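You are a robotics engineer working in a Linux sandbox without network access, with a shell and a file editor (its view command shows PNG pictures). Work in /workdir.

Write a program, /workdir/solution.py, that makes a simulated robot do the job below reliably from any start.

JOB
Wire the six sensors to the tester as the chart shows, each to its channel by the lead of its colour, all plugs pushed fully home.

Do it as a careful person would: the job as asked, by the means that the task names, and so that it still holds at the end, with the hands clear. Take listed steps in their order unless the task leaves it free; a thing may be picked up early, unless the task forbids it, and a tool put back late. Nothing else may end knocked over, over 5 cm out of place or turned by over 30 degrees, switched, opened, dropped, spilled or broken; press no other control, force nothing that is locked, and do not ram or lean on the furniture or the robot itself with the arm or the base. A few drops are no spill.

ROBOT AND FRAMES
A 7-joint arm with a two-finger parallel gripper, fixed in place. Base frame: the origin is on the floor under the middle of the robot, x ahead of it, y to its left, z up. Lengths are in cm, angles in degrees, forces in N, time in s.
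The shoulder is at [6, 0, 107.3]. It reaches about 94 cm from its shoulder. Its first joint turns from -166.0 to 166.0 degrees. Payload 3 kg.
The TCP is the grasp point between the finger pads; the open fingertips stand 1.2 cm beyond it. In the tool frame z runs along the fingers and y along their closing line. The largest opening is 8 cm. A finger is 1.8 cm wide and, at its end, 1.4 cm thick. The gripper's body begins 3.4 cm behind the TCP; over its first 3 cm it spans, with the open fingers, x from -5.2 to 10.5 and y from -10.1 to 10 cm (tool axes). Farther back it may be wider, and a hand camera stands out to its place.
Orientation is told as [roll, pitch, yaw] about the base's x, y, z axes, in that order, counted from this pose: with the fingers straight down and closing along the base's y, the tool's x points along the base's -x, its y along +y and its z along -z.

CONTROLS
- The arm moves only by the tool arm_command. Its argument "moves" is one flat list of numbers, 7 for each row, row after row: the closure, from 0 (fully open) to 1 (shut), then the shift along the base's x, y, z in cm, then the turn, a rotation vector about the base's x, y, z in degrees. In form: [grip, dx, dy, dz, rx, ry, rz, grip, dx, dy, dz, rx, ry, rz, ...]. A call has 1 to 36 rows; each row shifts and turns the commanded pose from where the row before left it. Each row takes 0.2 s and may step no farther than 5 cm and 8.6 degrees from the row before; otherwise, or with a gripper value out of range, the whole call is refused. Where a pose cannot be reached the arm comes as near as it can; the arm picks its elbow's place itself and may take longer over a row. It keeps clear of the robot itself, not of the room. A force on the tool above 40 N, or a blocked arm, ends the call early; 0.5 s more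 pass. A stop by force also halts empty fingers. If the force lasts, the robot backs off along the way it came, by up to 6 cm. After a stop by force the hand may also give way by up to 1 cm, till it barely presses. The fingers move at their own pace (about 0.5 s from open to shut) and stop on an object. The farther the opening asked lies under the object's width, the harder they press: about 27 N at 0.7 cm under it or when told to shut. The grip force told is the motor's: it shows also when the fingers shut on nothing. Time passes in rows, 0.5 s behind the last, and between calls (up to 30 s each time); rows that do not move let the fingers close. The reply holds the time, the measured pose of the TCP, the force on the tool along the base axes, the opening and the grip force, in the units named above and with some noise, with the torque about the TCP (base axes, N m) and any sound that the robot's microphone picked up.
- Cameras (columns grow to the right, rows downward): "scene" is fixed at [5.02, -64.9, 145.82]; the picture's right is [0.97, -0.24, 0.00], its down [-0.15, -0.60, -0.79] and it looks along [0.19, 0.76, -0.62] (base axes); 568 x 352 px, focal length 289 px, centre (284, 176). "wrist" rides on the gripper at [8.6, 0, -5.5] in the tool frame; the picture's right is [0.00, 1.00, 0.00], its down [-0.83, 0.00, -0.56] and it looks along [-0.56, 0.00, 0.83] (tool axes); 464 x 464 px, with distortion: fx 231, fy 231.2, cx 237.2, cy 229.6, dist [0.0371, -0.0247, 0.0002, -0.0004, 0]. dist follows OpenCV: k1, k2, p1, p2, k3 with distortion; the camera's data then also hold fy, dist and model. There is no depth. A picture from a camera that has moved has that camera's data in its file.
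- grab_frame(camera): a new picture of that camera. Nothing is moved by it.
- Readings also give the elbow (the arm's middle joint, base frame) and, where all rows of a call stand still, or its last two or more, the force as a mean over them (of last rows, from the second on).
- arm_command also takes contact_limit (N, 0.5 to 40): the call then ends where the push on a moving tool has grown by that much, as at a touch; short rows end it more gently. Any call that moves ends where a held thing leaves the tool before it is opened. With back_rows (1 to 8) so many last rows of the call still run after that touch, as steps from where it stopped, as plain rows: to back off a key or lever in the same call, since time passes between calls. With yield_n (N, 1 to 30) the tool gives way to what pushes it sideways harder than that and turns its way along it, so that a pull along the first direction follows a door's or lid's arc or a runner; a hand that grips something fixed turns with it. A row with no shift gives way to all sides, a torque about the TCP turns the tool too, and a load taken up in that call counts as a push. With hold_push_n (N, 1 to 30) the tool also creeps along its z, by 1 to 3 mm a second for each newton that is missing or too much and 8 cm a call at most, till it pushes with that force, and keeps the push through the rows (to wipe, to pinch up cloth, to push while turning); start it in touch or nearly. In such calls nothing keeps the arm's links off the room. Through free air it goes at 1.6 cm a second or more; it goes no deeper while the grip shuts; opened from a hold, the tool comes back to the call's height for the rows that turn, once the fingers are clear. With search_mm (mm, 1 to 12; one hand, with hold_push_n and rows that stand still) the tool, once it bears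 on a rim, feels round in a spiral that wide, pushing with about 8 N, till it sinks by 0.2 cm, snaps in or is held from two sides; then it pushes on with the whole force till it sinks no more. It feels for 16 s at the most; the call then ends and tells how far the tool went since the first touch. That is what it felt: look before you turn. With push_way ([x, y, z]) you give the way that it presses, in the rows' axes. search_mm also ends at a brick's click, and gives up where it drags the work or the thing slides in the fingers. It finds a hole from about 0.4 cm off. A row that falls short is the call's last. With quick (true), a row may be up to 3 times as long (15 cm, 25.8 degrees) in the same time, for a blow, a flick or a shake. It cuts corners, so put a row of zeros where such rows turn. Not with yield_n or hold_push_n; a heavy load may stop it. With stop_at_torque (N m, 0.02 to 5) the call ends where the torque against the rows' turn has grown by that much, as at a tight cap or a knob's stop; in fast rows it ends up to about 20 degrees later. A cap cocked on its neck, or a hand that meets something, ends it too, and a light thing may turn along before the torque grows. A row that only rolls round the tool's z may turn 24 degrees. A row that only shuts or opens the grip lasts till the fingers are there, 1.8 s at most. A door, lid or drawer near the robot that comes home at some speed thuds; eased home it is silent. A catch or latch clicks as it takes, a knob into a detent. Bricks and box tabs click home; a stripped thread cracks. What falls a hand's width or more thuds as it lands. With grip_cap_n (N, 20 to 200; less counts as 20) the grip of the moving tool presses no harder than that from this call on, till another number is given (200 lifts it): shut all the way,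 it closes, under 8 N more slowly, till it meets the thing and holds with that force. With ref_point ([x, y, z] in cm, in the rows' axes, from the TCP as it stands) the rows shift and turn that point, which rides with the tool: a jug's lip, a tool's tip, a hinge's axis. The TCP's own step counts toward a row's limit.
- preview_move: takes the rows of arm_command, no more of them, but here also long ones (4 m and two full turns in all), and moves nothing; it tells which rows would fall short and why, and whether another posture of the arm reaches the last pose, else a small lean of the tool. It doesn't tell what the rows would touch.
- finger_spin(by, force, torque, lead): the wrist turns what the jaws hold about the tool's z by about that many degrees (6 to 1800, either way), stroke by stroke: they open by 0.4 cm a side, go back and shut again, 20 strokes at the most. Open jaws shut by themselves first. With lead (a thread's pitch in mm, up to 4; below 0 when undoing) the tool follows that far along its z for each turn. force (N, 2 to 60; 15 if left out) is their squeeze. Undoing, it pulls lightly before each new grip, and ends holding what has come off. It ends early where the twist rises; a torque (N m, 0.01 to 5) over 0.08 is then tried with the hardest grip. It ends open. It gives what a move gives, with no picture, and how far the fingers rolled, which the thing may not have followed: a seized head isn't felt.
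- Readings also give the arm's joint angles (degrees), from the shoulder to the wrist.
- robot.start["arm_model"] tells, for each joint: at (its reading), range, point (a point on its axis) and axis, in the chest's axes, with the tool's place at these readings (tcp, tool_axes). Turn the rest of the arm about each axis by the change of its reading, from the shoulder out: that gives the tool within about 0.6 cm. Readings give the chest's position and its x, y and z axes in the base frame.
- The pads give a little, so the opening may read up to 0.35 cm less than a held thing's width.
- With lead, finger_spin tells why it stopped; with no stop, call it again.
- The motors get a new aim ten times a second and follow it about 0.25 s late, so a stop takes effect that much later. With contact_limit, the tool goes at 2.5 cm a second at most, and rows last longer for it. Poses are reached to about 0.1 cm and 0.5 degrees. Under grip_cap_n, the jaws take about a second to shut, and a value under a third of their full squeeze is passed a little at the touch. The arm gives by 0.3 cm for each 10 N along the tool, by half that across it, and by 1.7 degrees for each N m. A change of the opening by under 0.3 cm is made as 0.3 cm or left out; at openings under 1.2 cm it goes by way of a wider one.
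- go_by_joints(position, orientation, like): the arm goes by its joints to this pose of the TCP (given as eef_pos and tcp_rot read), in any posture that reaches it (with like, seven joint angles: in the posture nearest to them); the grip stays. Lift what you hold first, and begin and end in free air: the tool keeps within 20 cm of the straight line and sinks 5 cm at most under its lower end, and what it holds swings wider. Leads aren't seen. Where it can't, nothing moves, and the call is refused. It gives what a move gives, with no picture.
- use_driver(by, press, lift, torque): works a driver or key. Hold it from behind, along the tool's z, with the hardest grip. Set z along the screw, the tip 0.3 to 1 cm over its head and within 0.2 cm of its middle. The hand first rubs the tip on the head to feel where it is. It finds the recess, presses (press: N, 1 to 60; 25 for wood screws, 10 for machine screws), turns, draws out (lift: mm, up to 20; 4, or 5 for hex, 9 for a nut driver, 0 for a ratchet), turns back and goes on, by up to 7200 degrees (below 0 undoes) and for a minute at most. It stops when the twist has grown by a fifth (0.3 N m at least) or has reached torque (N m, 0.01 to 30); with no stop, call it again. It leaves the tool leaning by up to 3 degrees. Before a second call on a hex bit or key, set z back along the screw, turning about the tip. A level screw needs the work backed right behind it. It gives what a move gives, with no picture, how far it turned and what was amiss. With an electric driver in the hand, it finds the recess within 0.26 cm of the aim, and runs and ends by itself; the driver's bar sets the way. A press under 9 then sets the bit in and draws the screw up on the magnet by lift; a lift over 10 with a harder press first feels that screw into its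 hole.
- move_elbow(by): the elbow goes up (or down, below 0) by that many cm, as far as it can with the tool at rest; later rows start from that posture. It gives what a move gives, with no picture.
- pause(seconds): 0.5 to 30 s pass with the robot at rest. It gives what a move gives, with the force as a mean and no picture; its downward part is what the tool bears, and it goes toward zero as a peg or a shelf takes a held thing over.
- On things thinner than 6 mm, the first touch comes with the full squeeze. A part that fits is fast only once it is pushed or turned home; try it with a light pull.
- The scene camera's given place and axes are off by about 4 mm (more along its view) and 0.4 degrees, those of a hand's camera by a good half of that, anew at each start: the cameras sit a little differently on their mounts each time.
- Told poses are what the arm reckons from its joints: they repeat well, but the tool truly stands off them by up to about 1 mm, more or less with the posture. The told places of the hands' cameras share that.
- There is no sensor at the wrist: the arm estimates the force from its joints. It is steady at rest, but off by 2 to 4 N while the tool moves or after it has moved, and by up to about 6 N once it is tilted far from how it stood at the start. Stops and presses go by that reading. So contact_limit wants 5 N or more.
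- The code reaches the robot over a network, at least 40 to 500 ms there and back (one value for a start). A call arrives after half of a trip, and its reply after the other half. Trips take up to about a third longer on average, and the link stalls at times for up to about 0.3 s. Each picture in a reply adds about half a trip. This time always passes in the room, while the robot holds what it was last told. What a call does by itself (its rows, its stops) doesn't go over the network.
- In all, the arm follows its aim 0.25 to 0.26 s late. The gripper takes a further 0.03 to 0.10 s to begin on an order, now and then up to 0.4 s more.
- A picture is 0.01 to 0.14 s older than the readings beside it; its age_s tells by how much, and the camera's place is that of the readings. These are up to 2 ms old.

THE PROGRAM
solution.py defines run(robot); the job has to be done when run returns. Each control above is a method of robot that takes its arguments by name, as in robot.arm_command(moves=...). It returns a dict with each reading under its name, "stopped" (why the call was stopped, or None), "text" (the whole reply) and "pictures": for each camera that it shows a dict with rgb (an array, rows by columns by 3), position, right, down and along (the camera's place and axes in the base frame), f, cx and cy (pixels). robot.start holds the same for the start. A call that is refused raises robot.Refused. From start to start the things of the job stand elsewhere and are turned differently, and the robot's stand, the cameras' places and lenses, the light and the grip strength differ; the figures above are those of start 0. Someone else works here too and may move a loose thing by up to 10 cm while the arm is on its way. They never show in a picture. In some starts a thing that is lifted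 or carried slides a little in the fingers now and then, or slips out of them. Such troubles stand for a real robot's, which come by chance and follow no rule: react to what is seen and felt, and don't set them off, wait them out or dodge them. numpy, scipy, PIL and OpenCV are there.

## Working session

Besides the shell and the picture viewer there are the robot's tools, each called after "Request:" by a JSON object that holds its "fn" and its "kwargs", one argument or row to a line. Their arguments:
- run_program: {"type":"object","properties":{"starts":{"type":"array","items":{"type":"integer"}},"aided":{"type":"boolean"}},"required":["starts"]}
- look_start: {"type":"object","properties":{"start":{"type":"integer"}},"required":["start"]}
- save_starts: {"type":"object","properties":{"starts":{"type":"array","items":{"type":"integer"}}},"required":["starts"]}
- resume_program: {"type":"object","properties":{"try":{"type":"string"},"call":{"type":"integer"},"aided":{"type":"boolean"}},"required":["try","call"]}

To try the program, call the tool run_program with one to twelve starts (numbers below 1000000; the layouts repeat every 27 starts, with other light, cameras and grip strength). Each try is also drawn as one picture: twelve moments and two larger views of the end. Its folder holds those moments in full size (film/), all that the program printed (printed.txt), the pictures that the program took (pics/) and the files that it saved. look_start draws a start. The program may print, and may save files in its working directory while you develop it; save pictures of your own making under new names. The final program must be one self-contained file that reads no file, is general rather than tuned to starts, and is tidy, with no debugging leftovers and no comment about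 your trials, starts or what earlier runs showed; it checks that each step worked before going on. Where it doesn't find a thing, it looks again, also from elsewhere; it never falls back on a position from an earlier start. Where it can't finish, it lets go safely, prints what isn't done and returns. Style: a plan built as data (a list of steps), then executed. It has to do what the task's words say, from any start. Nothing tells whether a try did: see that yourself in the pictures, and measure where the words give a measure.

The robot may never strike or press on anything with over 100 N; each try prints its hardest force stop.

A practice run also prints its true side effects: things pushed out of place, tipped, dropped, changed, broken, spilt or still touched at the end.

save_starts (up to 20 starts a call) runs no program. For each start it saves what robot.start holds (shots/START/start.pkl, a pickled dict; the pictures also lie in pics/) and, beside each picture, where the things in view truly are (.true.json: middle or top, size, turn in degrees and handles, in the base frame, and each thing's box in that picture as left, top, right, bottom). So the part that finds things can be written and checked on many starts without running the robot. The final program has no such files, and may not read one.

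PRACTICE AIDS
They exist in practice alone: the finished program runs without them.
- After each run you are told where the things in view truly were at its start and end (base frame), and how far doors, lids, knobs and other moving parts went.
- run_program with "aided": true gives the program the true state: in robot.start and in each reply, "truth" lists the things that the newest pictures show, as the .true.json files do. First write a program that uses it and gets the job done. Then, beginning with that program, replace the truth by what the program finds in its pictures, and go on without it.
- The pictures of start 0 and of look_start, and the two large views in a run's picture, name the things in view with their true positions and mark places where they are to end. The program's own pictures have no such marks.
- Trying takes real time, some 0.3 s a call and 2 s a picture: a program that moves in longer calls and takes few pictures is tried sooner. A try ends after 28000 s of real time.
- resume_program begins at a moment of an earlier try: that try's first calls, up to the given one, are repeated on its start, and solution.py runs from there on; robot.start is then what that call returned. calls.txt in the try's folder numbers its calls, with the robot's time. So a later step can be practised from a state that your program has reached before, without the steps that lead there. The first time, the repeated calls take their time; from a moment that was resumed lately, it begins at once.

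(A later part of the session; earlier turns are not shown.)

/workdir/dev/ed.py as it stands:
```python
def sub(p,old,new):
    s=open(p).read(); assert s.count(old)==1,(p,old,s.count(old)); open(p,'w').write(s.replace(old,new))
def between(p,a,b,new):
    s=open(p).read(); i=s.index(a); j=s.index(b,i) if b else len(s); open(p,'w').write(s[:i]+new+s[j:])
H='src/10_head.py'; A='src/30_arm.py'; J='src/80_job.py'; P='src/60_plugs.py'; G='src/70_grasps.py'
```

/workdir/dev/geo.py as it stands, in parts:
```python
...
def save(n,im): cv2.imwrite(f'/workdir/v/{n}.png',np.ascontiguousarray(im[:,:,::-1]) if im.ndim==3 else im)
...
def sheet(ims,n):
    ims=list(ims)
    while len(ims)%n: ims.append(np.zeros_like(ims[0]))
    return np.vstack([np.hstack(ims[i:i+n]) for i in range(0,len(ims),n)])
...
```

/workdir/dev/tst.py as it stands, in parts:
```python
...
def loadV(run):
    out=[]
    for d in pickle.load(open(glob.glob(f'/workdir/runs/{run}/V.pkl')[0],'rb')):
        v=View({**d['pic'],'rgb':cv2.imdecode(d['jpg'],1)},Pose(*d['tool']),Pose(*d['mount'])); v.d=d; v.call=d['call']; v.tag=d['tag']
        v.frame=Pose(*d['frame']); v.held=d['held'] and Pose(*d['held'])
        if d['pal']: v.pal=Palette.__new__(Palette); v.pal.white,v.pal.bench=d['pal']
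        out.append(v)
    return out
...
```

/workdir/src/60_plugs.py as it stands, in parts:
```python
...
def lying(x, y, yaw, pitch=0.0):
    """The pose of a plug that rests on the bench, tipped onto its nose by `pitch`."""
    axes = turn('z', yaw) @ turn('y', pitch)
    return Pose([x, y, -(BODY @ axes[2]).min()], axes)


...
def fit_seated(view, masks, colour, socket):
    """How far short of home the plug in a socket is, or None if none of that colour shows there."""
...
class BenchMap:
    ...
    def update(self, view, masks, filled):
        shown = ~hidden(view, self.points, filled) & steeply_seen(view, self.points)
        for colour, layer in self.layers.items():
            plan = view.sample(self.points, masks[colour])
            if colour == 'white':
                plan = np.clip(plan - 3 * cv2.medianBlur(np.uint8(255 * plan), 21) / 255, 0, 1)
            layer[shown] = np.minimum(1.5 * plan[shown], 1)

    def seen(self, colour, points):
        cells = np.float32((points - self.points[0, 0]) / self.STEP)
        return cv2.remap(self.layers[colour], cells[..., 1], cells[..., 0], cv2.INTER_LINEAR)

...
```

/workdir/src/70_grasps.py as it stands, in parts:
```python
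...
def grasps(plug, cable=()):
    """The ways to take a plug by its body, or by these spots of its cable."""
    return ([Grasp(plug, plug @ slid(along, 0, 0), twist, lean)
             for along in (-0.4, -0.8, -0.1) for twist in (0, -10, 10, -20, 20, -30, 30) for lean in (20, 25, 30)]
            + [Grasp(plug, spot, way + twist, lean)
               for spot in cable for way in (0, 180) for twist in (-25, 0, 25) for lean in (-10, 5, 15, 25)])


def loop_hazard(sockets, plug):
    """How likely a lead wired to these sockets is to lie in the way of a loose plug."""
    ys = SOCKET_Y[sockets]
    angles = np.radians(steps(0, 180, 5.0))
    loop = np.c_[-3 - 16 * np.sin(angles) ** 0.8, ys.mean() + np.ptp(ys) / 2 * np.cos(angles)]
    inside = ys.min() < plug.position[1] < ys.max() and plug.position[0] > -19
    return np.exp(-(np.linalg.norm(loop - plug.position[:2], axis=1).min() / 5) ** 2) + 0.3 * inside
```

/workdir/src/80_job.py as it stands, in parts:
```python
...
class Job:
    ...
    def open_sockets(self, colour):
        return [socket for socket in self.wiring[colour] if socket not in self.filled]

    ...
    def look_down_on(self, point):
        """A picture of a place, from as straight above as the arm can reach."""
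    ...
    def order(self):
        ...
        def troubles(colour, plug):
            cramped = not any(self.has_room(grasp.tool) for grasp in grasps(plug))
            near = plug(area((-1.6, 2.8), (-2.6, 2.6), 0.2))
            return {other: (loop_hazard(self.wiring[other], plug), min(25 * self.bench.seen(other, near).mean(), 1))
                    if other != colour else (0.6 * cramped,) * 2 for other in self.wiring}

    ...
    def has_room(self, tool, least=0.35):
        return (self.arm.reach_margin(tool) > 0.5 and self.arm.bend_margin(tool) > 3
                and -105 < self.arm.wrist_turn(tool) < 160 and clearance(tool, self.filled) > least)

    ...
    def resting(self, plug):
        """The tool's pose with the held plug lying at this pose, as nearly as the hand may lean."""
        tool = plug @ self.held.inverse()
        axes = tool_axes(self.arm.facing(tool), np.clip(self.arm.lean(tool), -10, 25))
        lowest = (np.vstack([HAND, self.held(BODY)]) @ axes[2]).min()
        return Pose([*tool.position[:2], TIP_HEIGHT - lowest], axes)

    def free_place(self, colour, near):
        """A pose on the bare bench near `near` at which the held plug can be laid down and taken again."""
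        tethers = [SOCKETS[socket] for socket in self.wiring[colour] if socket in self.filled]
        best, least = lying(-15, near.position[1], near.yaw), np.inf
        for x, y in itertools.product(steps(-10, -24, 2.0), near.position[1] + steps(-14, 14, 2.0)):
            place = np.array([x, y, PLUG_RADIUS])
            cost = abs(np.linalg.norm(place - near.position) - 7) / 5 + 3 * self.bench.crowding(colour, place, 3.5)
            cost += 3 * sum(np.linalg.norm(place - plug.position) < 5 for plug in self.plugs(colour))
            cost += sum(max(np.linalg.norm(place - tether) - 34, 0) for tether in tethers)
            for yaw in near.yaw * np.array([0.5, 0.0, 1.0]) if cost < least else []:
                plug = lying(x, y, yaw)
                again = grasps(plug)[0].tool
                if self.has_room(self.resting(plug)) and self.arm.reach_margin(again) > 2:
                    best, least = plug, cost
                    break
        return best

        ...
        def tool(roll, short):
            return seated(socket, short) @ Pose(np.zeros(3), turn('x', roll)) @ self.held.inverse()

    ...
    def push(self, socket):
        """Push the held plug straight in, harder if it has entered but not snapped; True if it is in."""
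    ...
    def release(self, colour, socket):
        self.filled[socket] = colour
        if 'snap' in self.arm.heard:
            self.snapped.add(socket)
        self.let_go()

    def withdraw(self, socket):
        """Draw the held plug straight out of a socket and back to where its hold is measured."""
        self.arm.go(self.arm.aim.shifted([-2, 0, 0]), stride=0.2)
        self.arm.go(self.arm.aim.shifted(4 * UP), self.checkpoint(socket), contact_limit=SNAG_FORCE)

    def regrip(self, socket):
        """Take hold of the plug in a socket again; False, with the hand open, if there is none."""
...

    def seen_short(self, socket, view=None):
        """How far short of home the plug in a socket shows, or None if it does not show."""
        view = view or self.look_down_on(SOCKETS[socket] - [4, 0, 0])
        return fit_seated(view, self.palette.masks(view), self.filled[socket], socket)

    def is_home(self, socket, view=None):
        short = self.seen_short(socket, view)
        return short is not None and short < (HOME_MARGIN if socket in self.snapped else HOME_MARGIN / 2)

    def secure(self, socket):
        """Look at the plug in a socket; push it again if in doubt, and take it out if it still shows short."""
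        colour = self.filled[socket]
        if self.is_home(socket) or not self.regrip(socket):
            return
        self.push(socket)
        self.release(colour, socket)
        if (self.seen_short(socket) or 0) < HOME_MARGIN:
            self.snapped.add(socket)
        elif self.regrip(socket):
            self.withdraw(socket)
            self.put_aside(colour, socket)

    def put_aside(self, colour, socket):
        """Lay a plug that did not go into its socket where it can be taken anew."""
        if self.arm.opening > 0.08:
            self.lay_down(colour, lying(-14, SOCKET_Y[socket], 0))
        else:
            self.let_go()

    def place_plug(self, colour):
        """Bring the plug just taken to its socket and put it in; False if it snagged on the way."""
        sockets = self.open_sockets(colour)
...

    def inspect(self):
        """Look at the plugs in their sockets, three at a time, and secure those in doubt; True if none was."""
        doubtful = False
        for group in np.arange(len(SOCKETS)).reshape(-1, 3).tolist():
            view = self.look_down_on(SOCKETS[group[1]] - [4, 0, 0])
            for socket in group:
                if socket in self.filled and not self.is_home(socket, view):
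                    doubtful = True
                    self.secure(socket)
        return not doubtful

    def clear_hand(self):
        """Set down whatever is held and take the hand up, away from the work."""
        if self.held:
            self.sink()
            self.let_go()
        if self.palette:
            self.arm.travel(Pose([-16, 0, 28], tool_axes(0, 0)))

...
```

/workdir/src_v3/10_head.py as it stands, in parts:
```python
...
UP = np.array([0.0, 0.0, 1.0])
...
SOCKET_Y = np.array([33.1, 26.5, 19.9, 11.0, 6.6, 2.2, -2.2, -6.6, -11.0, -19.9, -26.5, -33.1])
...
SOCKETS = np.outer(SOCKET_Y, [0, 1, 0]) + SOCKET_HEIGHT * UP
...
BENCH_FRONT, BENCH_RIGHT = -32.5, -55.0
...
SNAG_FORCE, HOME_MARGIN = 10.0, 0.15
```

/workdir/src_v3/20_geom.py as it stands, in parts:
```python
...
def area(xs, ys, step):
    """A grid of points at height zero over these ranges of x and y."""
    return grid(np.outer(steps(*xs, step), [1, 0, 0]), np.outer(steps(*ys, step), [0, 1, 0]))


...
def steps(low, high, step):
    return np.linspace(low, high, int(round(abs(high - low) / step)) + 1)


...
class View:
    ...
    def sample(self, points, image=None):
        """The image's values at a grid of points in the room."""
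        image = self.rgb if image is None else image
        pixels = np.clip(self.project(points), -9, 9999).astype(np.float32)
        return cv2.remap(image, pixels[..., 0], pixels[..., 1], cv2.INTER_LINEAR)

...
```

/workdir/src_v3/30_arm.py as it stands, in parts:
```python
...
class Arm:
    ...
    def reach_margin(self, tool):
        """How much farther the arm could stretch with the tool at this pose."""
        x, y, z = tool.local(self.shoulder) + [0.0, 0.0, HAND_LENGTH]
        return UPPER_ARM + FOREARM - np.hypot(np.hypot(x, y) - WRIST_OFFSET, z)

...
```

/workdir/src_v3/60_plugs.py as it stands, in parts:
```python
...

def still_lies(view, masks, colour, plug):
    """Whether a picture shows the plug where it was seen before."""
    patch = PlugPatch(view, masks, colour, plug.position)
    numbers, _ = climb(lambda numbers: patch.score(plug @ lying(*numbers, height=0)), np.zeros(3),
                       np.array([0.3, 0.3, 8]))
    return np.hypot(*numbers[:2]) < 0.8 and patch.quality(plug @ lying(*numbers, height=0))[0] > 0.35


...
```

```bash
cd /workdir; sed -i 's/still_lies/refit_lying/' dev/sm; cat dev/sm; dev/lg 018_start20027 155 245 | grep -v "OOR\|J\[" | cut -c1-110; dev/sv 018_start20027 157-159,169-171,178-182,189-195,355-357 0.8
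```

```text
#!/usr/bin/env python3
# sm RUNPREFIX : unusual events only, and the true end state
import sys,re,glob,os
sys.path.insert(0,'/workdir/dev')
from tst import loadV,true_plugs,SOCKETS,np
for d in sorted(glob.glob(f'/workdir/runs/{sys.argv[1]}*'),key=lambda d:int(d.split('start')[1])):
    L=open(d+'/o.txt').read().split('\n'); out=[]; col=''; last=''
    for l in L:
        m=re.match(r' *(\d+) +[\d.]+ +(.*)',l)
        if not m:
            if l.strip() and not l.startswith(' '): out.append(l.strip()[:150])
            continue
        n,t=m.groups()
        t=re.sub(r'stopped in row \d+: ','',t).replace('the force on the tool changed by as much as was asked','touch').replace('the force on the tool passed its limit at','STOP').replace(',0.70 ',' ')
        t=re.sub(r' [pr]-?0\)',')',t); t=re.sub(r'(\d+\.\d)\d(?=[, ])',r'\1',t) if t[:3]!='fit' and t[0]!='*' else t; t=re.sub(r' +',' ',t).strip(); t=re.sub(r'touch.*','touch',t); t=re.sub(r'(STOP \d+).*',r'\1',t)
        if t.startswith('connect ->'):
            if 'False' in t: out.append('CONNECT FAILED')
            continue
        if t.startswith('connect'): col=t[8:-1]; out.append(f'\n  {n} {col.upper()}'); continue
        if t.startswith('inspect ->'):
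            if 'False' in t: out.append('DOUBT')
            continue
        if t.startswith('inspect'): out.append(f'\n  {n} INSPECT'); continue
        if t.startswith('take('):
            c=float(re.search(r' c([\d.]+)',t)[1]); last=t[t.index('G('):-1]
            if c>2.5: out.append(f'{n} {last}'); last=''
            continue
        if t.startswith('fit_held'):
            v=[float(x) for x in re.findall(r'-?[\d.]+',t.split('->')[1])]
            if abs(v[0])>0.45 or abs(v[1]+0.05)>0.3 or abs(v[2])>4 or v[3]<0.75: out.append(f'{n} hold{v}')
            continue
        if t.startswith('fit_seated'):
            r=t.split('-> ')[1]
            if r=='None' or float(r)>0.08: out.append(f'{n} {t[4:]}')
            continue
        if t.startswith('* take') and 'touch' not in t and 'STOP' not in t and 'OOR' not in t and 1.1<float(re.search(r'gap ([\d.]+)',t)[1])<1.48: continue
        if t.startswith('* push') and 'STOP' not in t and 'OOR' not in t and ('snap' in t or 'touch' not in t): continue
        if t.endswith('True') or t.startswith(('insert(','choose_landing','is_home','order','end','lay_down')) or (t.startswith('survey') and not col): continue
        if t.startswith('take ->'): t+=' '+last
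        t=re.sub(r'^(refit_lying|free_place|measure_hold)\(.*\) ->',r'\1',t)
        t=re.sub(r' F\[.*?\] gap [\d.]+ g\d+ OOR',' OOR',t); t=re.sub(r'the force on the tool changed.*','touch',t); t=re.sub(r'the held thing left.*','SLIP',t); t=re.sub(r'it sank and bears.*;','',t); t=re.sub(r'T\((.*?) ',lambda m:'T('+','.join(f'{float(x):.1f}' for x in m[1].split(','))+' ',t)
        out.append(f'{n} {t}' if t!='go_by_joints' else 'gj')
    txt='; '.join(out); txt=re.sub(r'(\n  \d+ [A-Z]+; (?:gj; )*)+(\n|$)',r'\2',txt+'; ')
    S={}
    for v in loadV(os.path.basename(d))[-14:]:
        if 'inspect' in v.tag:
            for c,p,y,t in true_plugs(v):
                s=int(np.linalg.norm(SOCKETS-p,axis=1).argmin())
                if np.linalg.norm(SOCKETS[s]-p)<3: S[s]=(c[0],p[0],t)
    xs=[S[s][1] for s in S]
    print(os.path.basename(d),L[-2].split()[:2],open(d+'/printed.txt').read().strip()[-80:],''.join(S[s][0] if s in S else '-' for s in range(12)),f'x {min(xs):.2f}..{max(xs):.2f}' if xs else '',txt[:int(sys.argv[2]) if len(sys.argv)>2 else 1100])
155   fit_seated(orange,11) -> -0.01
155 connect -> True
155 connect(red)
159  take(red,G(P(-2.77,-10.09 y-2) -8.9 c6.1 y2 l5))
163   * take T(-11.61,-10.27,1.51 y2 l5 r-1) F[1.5,1.1,2.4] gap 0.26 g38
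163  lay_down(red,P(-2.77,-10.09 y-2))
163   free_place(red,P(-2.77,-10.09 y-2)) -> P(-16.00,-22.09 y-1)
169  take(red,G(P(-16.55,-19.80 y0) -0.4 c13.2 y0 l20))
171   refit_lying(red,P(-16.55,-19.80 y0)) -> P(-17.08,-19.87,1.23 y4 p21)
174   * take T(-17.46,-19.91,2.35 y-5 l-1 r-3) F[1.5,2.3,2.9] gap 1.28 g38
175   * hoist T(-3.52,-19.87,17.59 y-17 l36) F[1.8,3.1,-3.5] gap 1.28 g38  touch
175  hoist() -> False
175  sink()
180  take(red,G(P(-10.12,-20.07 y-36) -0.8 c14.7 y-66 l20))
182   refit_lying(red,P(-10.12,-20.07 y-36)) -> P(-10.27,-19.95,1.01 y-32 p12)
185   * take T(-10.83,-19.63,2.03 y-61 l10 r-6) F[1.8,2.2,3.4] gap 1.31 g38
186   * hoist T(-3.29,-19.55,18.12 y-15 l36) F[1.2,2.1,-4.0] gap 1.31 g38  touch
186  hoist() -> False
186  sink()
191  take(red,G(P(-10.51,-19.63 y-35) -0.4 c16.6 y-35 l20))
193   refit_lying(red,P(-10.51,-19.63 y-35)) -> P(-10.51,-19.63 y-35)
196   * take T(-10.77,-19.37,1.76 y-35 l20) F[4.8,-0.1,3.6] gap 1.31 g38
200  choose_landing(red) -> [2,[-23.0,-1.1,0.0]]
205  insert(red,2)
206    fit_held [[-0.13,0.15,10.29],0.86]
206   measure_hold(red,2) -> True
208    * push T(-1.92,19.95,4.95 y0 l30) F[-2.7,1.2,0.4] gap 1.31 g38 snap touch
209   push(2) -> True
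213   fit_seated(red,2) -> -0.04
215  go_by_joints
219  take(red,G(P(-21.16,3.98 y-94) -0.4 c0.0 y-94 l20))
221   refit_lying(red,P(-21.16,3.98 y-94)) -> P(-21.16,3.98 y-94)
224   * take T(-21.09,4.41,1.55 y-94 l20) F[3.0,2.5,1.1] gap 1.31 g38
225  insert(red,6)
226    fit_held [[0.06,-0.13,0.7],0.85]
226   measure_hold(red,6) -> True
228    * push T(-2.01,-2.18,5.08 y0 l20) F[-1.3,2.1,0.3] gap 1.31 g38 snap touch
229   push(6) -> True
233   fit_seated(red,6) -> -0.03
233 connect -> True
233 connect(white)
235  take(white,G(P(-15.78,-38.38 y29) -0.4 c0.0 y29 l20))
237   refit_lying(white,P(-15.78,-38.38 y29)) -> P(-15.78,-38.38 y29)
240   * take T(-16.07,-38.57,1.60 y29 l20) F[1.3,1.3,-0.2] gap 1.29 g38
245  choose_landing(white) -> [8,[-23.0,-39.9,0.0]]
[157, 159, 169, 171, 180, 182, 191, 193, 355, 357]
```

View /workdir/v/a.png

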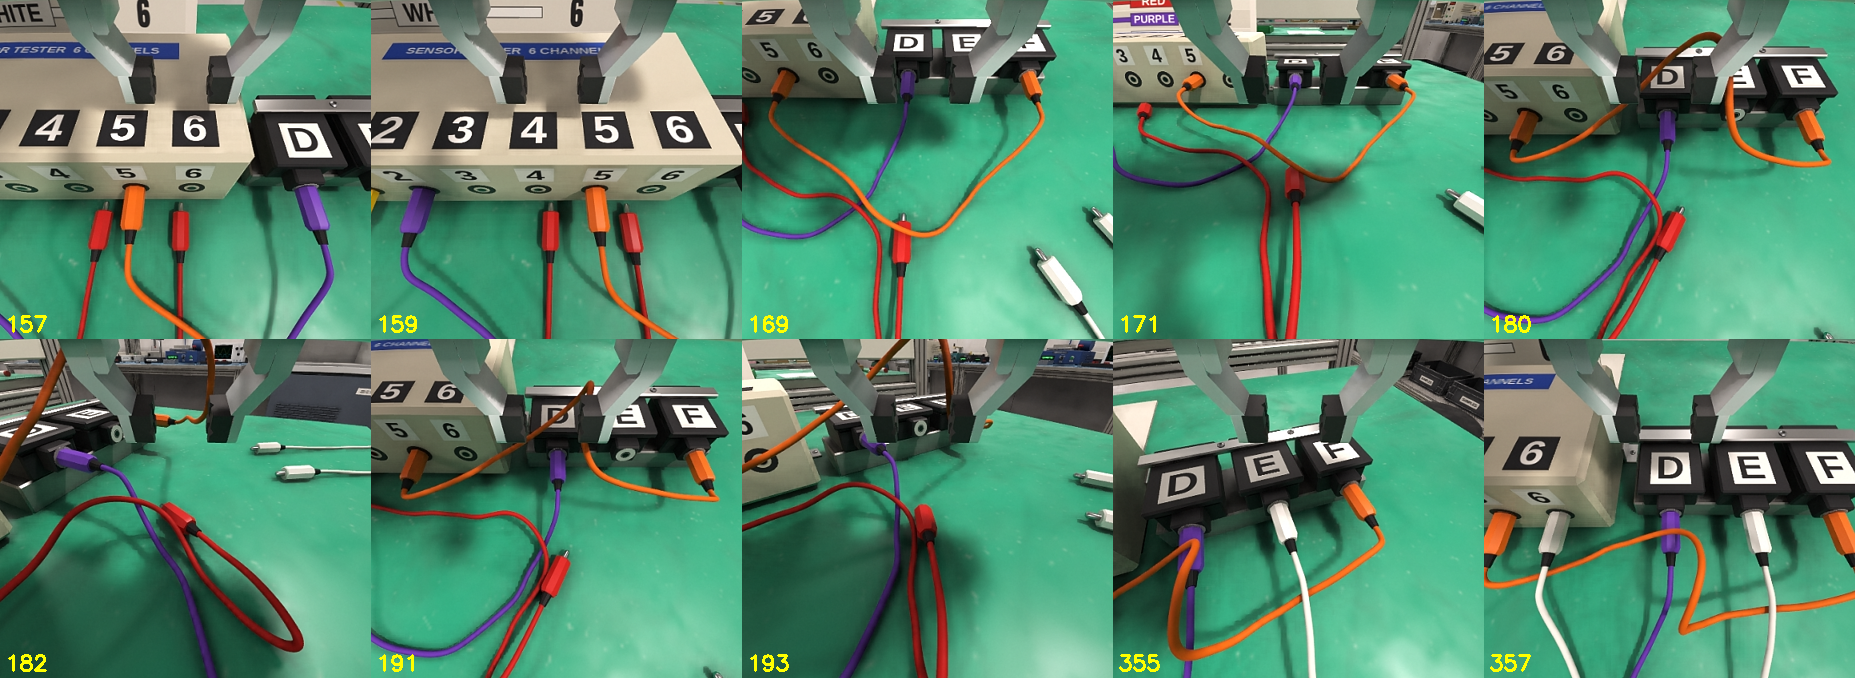

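```bash
cd /workdir; python3 - <<'E'
s=open('dev/sm').read()
s=s.replace("        if t.startswith('fit_held'):","        if t.startswith('refit_lying') and re.search(r'P\\([^)]*\\)',t)[0]==t.split('-> ')[1]: continue\n        if 'OOR' in t and n in EL or t.startswith('J[') and n in EL: continue\n        if t.startswith('fit_held'):")
s=s.replace("col=''; last=''","col=''; last=''; EL={l.split()[0] for l in open(d+'/e.txt') if l[0].isdigit()} if os.path.exists(d+'/e.txt') else set()")
open('dev/sm','w').write(s)
E
dev/sm 018 1500 | cut -c1-600 | grep -v "^018.*[0-9] *$"; dev/lg 018_start20055 108 128;  dev/lg 018_start20055 199 205; dev/lg 018_start20059 86 101; dev/lg 018_start20013 157 164
```

```text
  25 YELLOW; gj; gj; 55 G(P(-22.8,40.0 y78) -0.1 c5.2 y68 l20); 62 hold[-0.24, 0.19, 7.95, 0.88]; 
  111 RED; 115 G(P(-5.7,-7.9 y-32) -5.6 c5.7 y-24 l5); 119 * take T(-10.9,-5.5,1.4 y-24 l5) F[-0.0,0.0,1.6] gap 0.27 g32; 119 free_place P(-10.0,-21.9 y-16); 127 refit_lying P(-11.6,-19.0,1.0 y13 p15); 150 survey([red]); 159 * take T(-22.7,6.8,1.9 y-83 l20) F[-1.3,-1.0,2.0] gap 2.81 g0 touch; 163 measure_hold False; 163 insert -> False; 163 free_place P(-20.0,-6.2 y0); gj; 
  229 BLUE; 250 push(5) -> False; 250 withdraw(5); 255 * insert T(-1.9,2.2,5.0 y0 l19) F[-6.8,-0.5,2.2] gap 1.31 g33 snap  [0.44, 0.45, 0.03]; 
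  275 PURPLE; 279 G(P(-12.3,-10.2 y-94) -12.1 c7.5 y-60 l5); 283 * take T(-12.2,2.0,1.4 y-60 l5) F[0.2,-1.1,1.7] gap 0.30 g33; 283 free_place P(-16.0,-4.2 y-47); 
  106 RED; 110 G(P(-5.2,-8.5 y-20) -7.3 c5.9 y-16 l5); 114 * take T(-12.3,-6.5,1.4 y-16 l5) F[1.9,0.3,2.5] gap 0.29 g36; 114 free_place P(-10.0,-20.5 y-10); 
  155 RED; 159 G(P(-2.7,-10.0 y-2) -8.9 c6.1 y2 l5); 163 * take T(-11.6,-10.3,1.5 y2 l5 r-1) F[1.5,1.1,2.4] gap 0.26 g38; 163 free_place P(-16.0,-22.0 y-1); 169 G(P(-16.5,-19.8 y0) -0.4 c13.2 y0 l20); 171 refit_lying P(-17.0,-19.8,1.2 y4 p21); 175 * hoist T(-3.5,-19.9,17.6 y-17 l36) F[1.8,3.1,-3.5] gap 1.28 g38 touch; 175 hoist() -> False; 175 sink(); 180 G(P(-10.1,-20.0 y-36) -0.8 c14.7 y-66 l20); 182 refit_lying P(-10.2,-19.9,1.0 y-32 p12); 186 * hoist T(-3.3,-19.6,18.1 y-15 l36) F[1.2,2.1,-4.0] gap 1.31 g38 touch; 186 hoist() -> False; 186 sink(); 191 G(P(-10.5,-19.6 y-35) -0.4 c16.6 y-35 l
  317 INSPECT; 325 seated(purple,9) -> None; DOUBT; 
  327 INSPECT; 335 seated(purple,9) -> None; DOUBT; 
  337 INSPECT; 345 seated(purple,9) -> None; DOUBT; 
  347 INSPECT; 355 seated(purple,9) -> None; DOUBT; 
  25 ORANGE; gj; 54 G(P(-22.8,-5.3 y90) -0.1 c3.5 y120 l20); 
  68 WHITE; 85 hold[0.15, -0.09, 0.06, 0.72]; 100 * carry T(-15.9,-26.5,10.8 y-0 l-8) F[-0.9,0.9,0.9] gap 0.00 g26 thud SLIP; 100 carry(10) -> False; 102 survey([white]); 109 G(P(-13.3,-28.2 y-42) -8.9 c6.7 y-54 l5); 113 * take T(-19.5,-21.9,1.4 y-54 l5) F[0.5,0.0,0.6] gap 0.30 g35; 113 free_place P(-16.0,-34.2 y-21); 
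  174 PURPLE; 198 seated(purple,9) -> 0.11; 
  67 BLUE; 88 push(1) -> False; 88 withdraw(1); 93 * insert T(-1.9,26.5,5.2 y-0 l19 r-1) F[-8.9,-0.3,1.2] gap 1.29 g39 snap  [0.49, 0.47, 0.04]; gj; 
  33 WHITE; gj; 53 hold[-0.12, -0.06, -8.02, 0.78]; 
  110 RED; 129 hold[0.07, -0.12, -4.42, 0.88]; 
  67 YELLOW; 84 hold[0.19, -0.3, -6.34, 0.93]; gj; 
  232 BLUE; 250 hold[0.09, -0.2, -5.8, 0.89]; 
  75 YELLOW; 103 survey([yellow]); 110 refit_lying P(-21.0,39.3,1.0 y79 p14); 118 push(0) -> False; 118 withdraw(0); 123 * insert T(-2.1,33.1,5.2 y-0 l16) F[-8.1,0.4,0.5] gap 1.33 g30  [0.29, 0.21, 0.12]; 
  170 ORANGE; 204 measure_hold False; 204 insert -> False; 204 free_place P(-10.0,-6.6 y0); 
  71 WHITE; 91 push(8) -> False; 91 withdraw(8); 96 * insert T(-2.5,-10.9,5.0 y-1 l18 r-1) F[-7.5,-0.9,0.2] gap 1.32 g29 [0.28, 0.38, 0.03]; 
108  take(yellow,G(P(-21.01,39.38 y80) -0.1 c0.3 y80 l20))
110   refit_lying(yellow,P(-21.01,39.38 y80)) -> P(-21.01,39.31,1.06 y79 p14)
113   * take T(-20.99,39.36,1.93 y79 l6) F[1.0,-3.0,-0.4] gap 1.33 g30
114  insert(yellow,0)
115    fit_held [[0.05,-0.04,-0.97],0.91]
115   measure_hold(yellow,0) -> True
117    * push T(-2.53,33.16,4.97 y-0 l19) F[-0.0,-2.1,1.8] gap 1.33 g30  touch
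118   push(0) -> False
118   withdraw(0)
121    fit_held [[0.06,-0.02,-0.13],0.92]
121   measure_hold(yellow,0) -> True
123   * insert T(-2.10,33.10,5.17 y-0 l16) F[-8.1,0.4,0.5] gap 1.33 g30  sank [0.29, 0.21, 0.12]
124    * push T(-1.76,33.15,5.06 y-0 l19) F[-0.2,-1.2,4.7] gap 1.33 g30 snap touch
125   push(0) -> True
199   refit_lying(orange,P(-21.58,-6.64 y79)) -> P(-21.58,-6.64 y79)
202   * take T(-21.59,-6.72,1.60 y109 l20) F[1.5,-2.3,0.3] gap 1.33 g30
203  insert(orange,7)
204    fit_held [[-0.3,0.03,2.93],0.90]
204   measure_hold(orange,7) -> False
204  insert -> False
204  lay_down(orange,P(-14.00,-6.60 y0))
204   free_place(orange,P(-14.00,-6.60 y0)) -> P(-10.00,-6.60 y0)
87  insert(white,8)
88    fit_held [[0.11,-0.05,0.1],0.79]
88   measure_hold(white,8) -> True
90    * push T(-3.00,-11.02,4.94 y0 l20) F[1.3,-0.8,-1.4] gap 1.32 g29  touch
91   push(8) -> False
91   withdraw(8)
94    fit_held [[0.0,0.0,0.0],0.80]
94   measure_hold(white,8) -> True
96   * insert T(-2.49,-10.93,4.97 y-1 l18 r-1) F[-7.5,-0.9,0.2] gap 1.32 g29   [0.28, 0.38, 0.03]
97    * push T(-2.18,-10.97,4.97 y0 l19) F[-1.4,-1.4,-0.1] gap 1.32 g29 snap touch
98   push(8) -> True
157   refit_lying(red,P(-22.81,6.32 y-113)) -> P(-22.81,6.32 y-113)
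159   * take T(-22.71,6.75,1.87 y-83 l20) F[-1.3,-1.0,2.0] gap 2.81 g0  touch
161   * take T(-22.70,6.76,1.99 y-83 l20) F[-1.8,-2.6,2.0] gap 1.27 g33
162  insert(red,6)
163    fit_held [[0.12,-0.19,0.17],0.86]
163   measure_hold(red,6) -> False
163  insert -> False
163  lay_down(red,P(-14.00,-2.20 y0))
163   free_place(red,P(-14.00,-2.20 y0)) -> P(-20.00,-6.20 y0)
```

```bash
cd /workdir; cat > /tmp/e3.py <<'E'
exec(open('dev/ed.py').read())
between(J,'    def seen_short(','    def put_aside(','''    def seen_short(self, socket, view=None):
        """How far short of home the plug in a socket shows, from one side or another; None if it does not show."""
        closer = (self.look_down_on(SOCKETS[socket] + [-4, aside, 0]) for aside in (0, -6, 6))
        for view in itertools.chain([view] if view else [], closer):
            masks = self.palette.masks(view)
            self.bench.update(view, masks, self.filled)
            short = fit_seated(view, masks, self.filled[socket], socket)
            if short is not None:
                return short
        return None

    def is_home(self, socket, view=None):
        short = self.seen_short(socket, view)
        return short is not None and short < (HOME_MARGIN if socket in self.snapped else HOME_MARGIN / 2)

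    def secure(self, socket):
        """True if the plug in a socket shows home; else push it again, and take it out if it still shows short."""
        if self.is_home(socket):
            return True
        colour = self.filled[socket]
        if self.regrip(socket):
            self.push(socket)
            self.release(colour, socket)
            if (self.seen_short(socket) or 0) < HOME_MARGIN:
                self.snapped.add(socket)
            elif self.regrip(socket):
                self.withdraw(socket)
                self.put_aside(colour, socket)
        return False

''')
between(J,'    def inspect(','    def clear_hand(','''    def inspect(self):
        """Look at the plugs in their sockets, three at a time, and secure those in doubt; True if all were home."""
        home = []
        for group in np.arange(len(SOCKETS)).reshape(-1, 3).tolist():
            view = self.look_down_on(SOCKETS[group[1]] - [4, 0, 0])
            home += [self.is_home(socket, view) or self.secure(socket) for socket in group if socket in self.filled]
        return all(home)

''')
sub(J,'''        best, least = lying(-15, near.position[1], near.yaw), np.inf
''','''        wired = [sockets for other, sockets in self.wiring.items() if not self.open_sockets(other)]
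        best, least = lying(-15, near.position[1], near.yaw), np.inf
''')
sub(J,'''            cost += sum(max(np.linalg.norm(place - tether) - 34, 0) for tether in tethers)
''','''            cost += sum(max(np.linalg.norm(place - tether) - 34, 0) for tether in tethers)
            cost += 2 * sum(loop_hazard(sockets, place) for sockets in wired)
''')
sub(J,"loop_hazard(self.wiring[other], plug), min(25 * self.bench.seen(other, near).mean(), 1))\n","loop_hazard(self.wiring[other], plug.position),\n                            min(25 * self.bench.seen(other, near).mean(), 1))\n")
between(G,'def loop_hazard(',None,'''def loop_hazard(sockets, place):
    """How likely a lead wired to these sockets is to lie in the way of a plug at this place."""
    ys = SOCKET_Y[sockets]
    angles = np.radians(steps(0, 180, 5.0))
    loop = np.c_[-3 - 16 * np.sin(angles) ** 0.8, ys.mean() + np.ptp(ys) / 2 * np.cos(angles)]
    inside = ys.min() < place[1] < ys.max() and place[0] > -19
    return np.exp(-(np.linalg.norm(loop - place[:2], axis=1).min() / 5) ** 2) + 0.3 * inside
''')
E
python3 /tmp/e3.py; awk 'length>120' src/*.py; dev/mk; cd dev; cat > lp.py <<'E'
from tst import *
# true extent of wired loops: apex x from the final views
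ims=[]
for run in sorted(glob.glob('/workdir/runs/018*'))[:8]:
    V=loadV(os.path.basename(run)); v=[v for v in V if v.tool.position[2]>40][-1]
    pts=area((2,-34),(45,-45),0.2)+0.3*UP
    im=np.ascontiguousarray(v.sample(pts))
    for c,s in dict(yellow=[0,3],blue=[1,5],red=[2,6],purple=[4,9],white=[8,10],orange=[7,11]).items():
        if all(k in v.d['filled'] for k in s):
            ys=SOCKET_Y[s]; a=np.radians(steps(0,180,10.)); L=np.c_[-3-16*np.sin(a)**.8,ys.mean()+np.ptp(ys)/2*np.cos(a)]
            for x,y in L: cv2.circle(im,(int((45-y)/.2),int((2-x)/.2)),1,(0,0,0),-1)
    ims.append(im)
save('a',sheet(ims,4))
E
python3 lp.py
```

```text
(no output)
```

View /workdir/v/a.png

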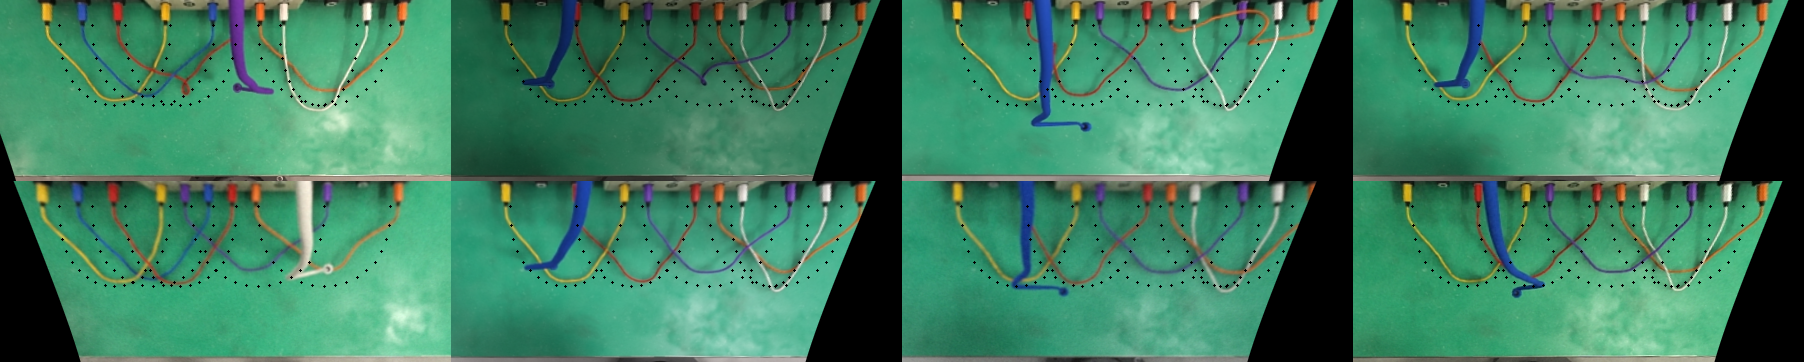

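```bash
cd /workdir; cat > /tmp/e4.py <<'E'
exec(open('dev/ed.py').read())
sub(J,'''                again = grasps(plug)[0].tool
                if self.has_room(self.resting(plug)) and self.arm.reach_margin(again) > 2:
''','''                tool, again = self.resting(plug), grasps(plug)[0].tool
                if tool.position[0] > BENCH_FRONT + 4 and self.has_room(tool) and self.arm.reach_margin(again) > 2:
''')
E
python3 /tmp/e4.py; awk 'length>120' src/*.py; cat src/40_rig.py src/50_chart.py
```

```text
# ---------------------------------------------------------------- tester and sensors

def lid_pattern(step):
    """Points on the tester's lid in the rig frame, and how light each one is."""
    points = area((0.4, 12.4), (-14, 14), step)
    x, y = points[..., 0], points[..., 1]
    off_label = np.abs(y[..., None] - SOCKET_Y[ON_TESTER]).min(axis=-1)
    labels = np.clip((1.4 - np.maximum(np.abs(x - 2.4), off_label)) / step + 0.5, 0, 1)
    strip = np.clip(np.minimum(1.1 - np.abs(x - 10.4), 10 - np.abs(y)) / step + 0.5, 0, 1)
    light = cv2.GaussianBlur((1 - 0.7 * labels - 0.6 * strip).astype(np.float32), (0, 0), 0.25 / step)
    return points + TESTER_TOP * UP, light


def fit_rig(views, rig):
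    """Refine the rig's pose on the pattern of the tester's lid; also tells how well it fits."""
    points, light = lid_pattern(0.2)
    reds = [cv2.GaussianBlur(view.rgb[..., 0].astype(np.float32), (0, 0), 0.8) for view in views]

    def score(numbers):
        lid = level_pose(numbers)(points)
        return np.mean([likeness(view.sample(lid, red), light) for view, red in zip(views, reds)])

    numbers = np.r_[rig.position, rig.yaw]
    for _ in range(2):
        numbers, fit = climb(score, numbers, np.array([0.6, 0.6, 0.6, 2.0]))
    return level_pose(numbers), fit


def search_rig(view, facing):
    """The best match for the tester's lid at any bench height, and how well it fits."""
    step = 0.4
    points, light = lid_pattern(step)
    red = view.rgb[..., 0].astype(np.float32)
    middle = SHOULDER + 68 * heading(facing)
    span = steps(-52, 52, step)
    centre = (len(span) - 1) / 2
    grain = np.random.default_rng(0).normal(0, 4, (len(span), len(span))).astype(np.float32)
    matches = []
    for height in SHOULDER[2] + steps(-36, -12, 2.0):
        plan = view.sample(area((-52, 52), (-52, 52), step) + [middle[0], middle[1], height], red)
        for yaw in facing + steps(-70, 70, 5.0):
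            turned = cv2.warpAffine(plan, cv2.getRotationMatrix2D((centre, centre), -yaw, 1), plan.shape)
            _, fit, _, (column, row) = cv2.minMaxLoc(cv2.matchTemplate(turned + grain, light,
                                                                       cv2.TM_CCOEFF_NORMED))
            corner = turn('z', yaw) @ ([span[row], span[column], 0] - points[0, 0])
            matches.append((fit, level_pose([*(corner + [middle[0], middle[1], height]), yaw])))
    matches.sort(key=lambda match: -match[0])
    return max((fit_rig([view], rig) for _, rig in matches[:4]), key=lambda found: found[1])


def find_ring(view, rig, socket, span):
    """The pixel of a socket's ring, or None if none shows within `span` of its place."""
    centre = rig(SOCKETS[socket])
    step = 0.05
    across = steps(-1.25, 1.25, step)
    radius = np.hypot(*np.meshgrid(across, across))
    if ON_TESTER[socket]:
        pattern = (radius > 1.03) | ((radius < 0.63) & (radius > 0.33))
    else:
        pattern = (radius > 0.4) & (radius < 0.92)
    pattern = cv2.GaussianBlur(pattern.astype(np.float32), (0, 0), 1.4)
    wide = steps(-1.25 - span, 1.25 + span, step)
    points = centre + grid(np.outer(wide, UP), np.outer(wide, rig.axes[:, 1]))
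    sight = centre - view.camera.position
    if not view.holds(centre, 14) or sight @ rig.axes[:, 0] < 0.5 * np.linalg.norm(sight):
        return None
    fits = cv2.matchTemplate(view.sample(points, view.grey()), pattern, cv2.TM_CCOEFF_NORMED)
    row, column = np.unravel_index(fits.argmax(), fits.shape)
    if fits[row, column] < 0.8 or not 0 < min(row, column) <= max(row, column) < len(fits) - 1:
        return None
    offset = [step * (index + 0.5 * (a - c) / (a - 2 * b + c)) - span
              for index, (a, b, c) in ((row, fits[row - 1:row + 2, column]),
                                       (column, fits[row, column - 1:column + 2]))]
    return view.project(centre + offset[0] * UP + offset[1] * rig.axes[:, 1])


def find_pad_edges(view, lightest):
    """Edges of the open finger pads: where each is in the tool frame, and its pixel and normal."""
    edges = []
    for side in (1, -1):
        for point, normal, length in PAD_EDGES:
            point, normal = np.array(point) * [1, side, 1], np.array(normal) * [1, side, 1]
            across = steps(-0.45, 0.45, 0.01)
            along = np.outer(steps(-length, length, 0.05) / 2, np.cross(normal, [1, 0, 0]))
            profile = view.sample(point + grid(along, np.outer(across, normal)), lightest).mean(axis=0)
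            rise = np.maximum(np.gradient(ndimage.gaussian_filter1d(profile, 2)), 1e-6)
            weight = rise ** 2 * (np.abs(across - across[rise.argmax()]) < 0.065)
            pixel = view.project(point + normal * (across @ weight) / weight.sum())
            way = view.project(point + 0.01 * normal) - view.project(point)
            edges.append((point, pixel, way / np.linalg.norm(way)))
    return edges


def calibrate(views, lightest, rig):
    """The camera's pose on the tool and the rig's pose, from socket rings and finger pads."""
    mount = views[0].mount

    def misses(numbers):
        new_mount = mount @ small_pose(numbers)
        sockets = level_pose(numbers[6:])(SOCKETS)
        seen = [view.mounted(new_mount) for view in views]
        hand = views[0].mounted(new_mount).in_hand()
        return np.concatenate([seen[index].project(sockets[socket]) - pixel for index, socket, pixel in rings]
                              + [[2 * (hand.project(point) - pixel) @ way for point, pixel, way in edges],
                                 0.3 * numbers[:6]])

    numbers = np.r_[np.zeros(6), rig.position, rig.yaw]
    edges = []
    for span in (1.2, 0.4, 0.3):
        rig, new_mount = level_pose(numbers[6:]), mount @ small_pose(numbers)
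        rings = [(index, socket, find_ring(view.mounted(new_mount), rig, socket, span))
                 for index, view in enumerate(views) for socket in range(len(SOCKETS))]
        rings = [ring for ring in rings if ring[2] is not None]
        if len(rings) < 15:
            return None
        if span < 1:
            edges = find_pad_edges(views[0].mounted(new_mount).in_hand(), lightest)
        numbers = optimize.least_squares(misses, numbers, loss='soft_l1', f_scale=0.3).x
    if np.median(np.abs(misses(numbers))) > 0.5:
        return None
    return mount @ small_pose(numbers), level_pose(numbers[6:])


# ---------------------------------------------------------------- the chart

def chart_points(upward, leftward):
    return grid(np.outer(upward, CHART_SLOPE), np.outer(leftward, [0, 1, 0]))


def chart_pattern(step):
    """Points on the chart in its own frame, and how much ink a chart has there."""
    upward, leftward = steps(29.5, 7, step), steps(19, -19, step)
    up, left = np.meshgrid(upward, leftward, indexing='ij')
    ink = np.zeros(up.shape, np.float32)
    blocks = [(28.6, 0, 0.8, 18.4, 0.5)] + [(26.2, column, 0.6, 3.5, 0.5) for column in (15.4, 0, -15.2)]
    for row in CHART_ROWS:
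        blocks += [(row, LETTER_COLUMN, 1.2, 0.7, 0.8), (row, DIGIT_COLUMN, 1.2, 0.7, 0.8),
                   (row, 0, 0.45, 11.6, 0.7), (row, 0, 1.15, 5.0, 0.7)]
    for row, column, half_height, half_width, amount in blocks:
        inside = np.minimum(half_height - np.abs(up - row), half_width - np.abs(left - column))
        ink = np.maximum(ink, amount * np.clip(inside / step + 0.5, 0, 1).astype(np.float32))
    return chart_points(upward, leftward), cv2.GaussianBlur(ink, (0, 0), 0.2 / step)


def find_chart(view):
    """The chart's pose behind the tester, and how well it fits."""
    step = 0.25
    points, ink = chart_pattern(step)
    dark = -view.rgb.min(axis=2).astype(np.float32)
    upward, leftward = steps(31, 5.5, step), steps(44, -44, step)
    grain = np.random.default_rng(0).normal(0, 3, (len(upward), len(leftward))).astype(np.float32)
    matches = []
    for depth, yaw in itertools.product(steps(10, 34, 1.5), steps(-21, 21, 3.0)):
        plane = level_pose([depth, 0, 0, yaw])
        face = view.sample(plane(chart_points(upward, leftward)), dark) + grain
        _, fit, _, (column, row) = cv2.minMaxLoc(cv2.matchTemplate(face, ink, cv2.TM_CCOEFF_NORMED))
        corner = plane(chart_points(upward[[row]], leftward[[column]])[0, 0] - points[0, 0])
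        matches.append((fit, [*corner, yaw]))
    numbers, fit = climb(lambda numbers: likeness(view.sample(level_pose(numbers)(points), dark), ink),
                         np.array(max(matches)[1]), np.array([0.6, 0.3, 0.3, 2.0]))
    return level_pose(numbers), fit


def sign_fits(view, chart, row, column, signs):
    """How much the sign in one place of the chart looks like each of `signs`; zero if like none."""
    step = 0.05
    patch = view.sample(chart(chart_points(row + steps(1.75, -1.75, step), column + steps(1.25, -1.25, step))),
                        -view.grey())
    fits = []
    for sign in signs:
        drawn = np.zeros((59, 37), np.float32)
        for stroke in STROKES[sign]:
            points = [(18 + 2.0 * (int(x) - 4.5), 29 - 4.7 * (int(y) - 4.5)) for x, y in stroke.split()]
            cv2.polylines(drawn, [np.round(points).astype(np.int32)], False, 1.0, 7)
        fits.append(max(cv2.matchTemplate(patch, cv2.GaussianBlur(drawn, (0, 0), blur), cv2.TM_CCOEFF_NORMED).max()
                        for blur in (2.5, 4.0)))
    return np.array(fits) * (max(fits) > 0.85)


def colour_fits(view, chart, row):
    """How much the bar in one row of the chart looks like each colour."""
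    along = np.r_[steps(6, 10.5, 0.25), steps(-6, -10.5, 0.25)]
    bar = view.sample(chart(chart_points(row + steps(-0.1, 0.2, 0.1), along)))
    paper = view.sample(chart(chart_points(row + np.array([1.1, -1.1]), along)))
    tint = np.median(bar, axis=(0, 1)) / np.maximum(np.median(paper, axis=(0, 1)), 1)
    return [1 - np.linalg.norm(tint - colour) for colour in PRINT_COLOURS.values()]


def match_rows(fits):
    """The best one-to-one choice for the rows, and its lead over the next best."""
    orders = np.array(list(itertools.permutations(range(len(fits)))))
    totals = fits[np.arange(len(fits)), orders].sum(axis=1)
    second, best = np.argsort(totals)[-2:]
    return orders[best], totals[best] - totals[second]


def chart_evidence(view):
    """Fits of letters, colours and digits for each row of the chart; zero for hidden rows."""
    chart, fit = find_chart(view)
    evidence = np.zeros((3, len(CHART_ROWS), 6))
    for index, row in enumerate(CHART_ROWS if fit > 0.55 else []):
        sight = chart((row - 1.5) * CHART_SLOPE) - view.camera.position
        if (view.camera.position + sight * (TESTER_DEPTH - view.camera.position[0]) / sight[0])[2] > TESTER_TOP:
            evidence[:, index] = [sign_fits(view, chart, row, LETTER_COLUMN, SENSORS),
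                                  colour_fits(view, chart, row),
                                  sign_fits(view, chart, row, DIGIT_COLUMN, CHANNELS)]
    return evidence
```

```bash
cd /workdir; dev/mk; python3 -c "
for l in (20,6,9,22,13,7,16,17): print(30024+l, (30024+l)%27, end=' | ')"
```

```text
30044 20 | 30030 6 | 30033 9 | 30046 22 | 30037 13 | 30031 7 | 30040 16 | 30041 17 | 
```

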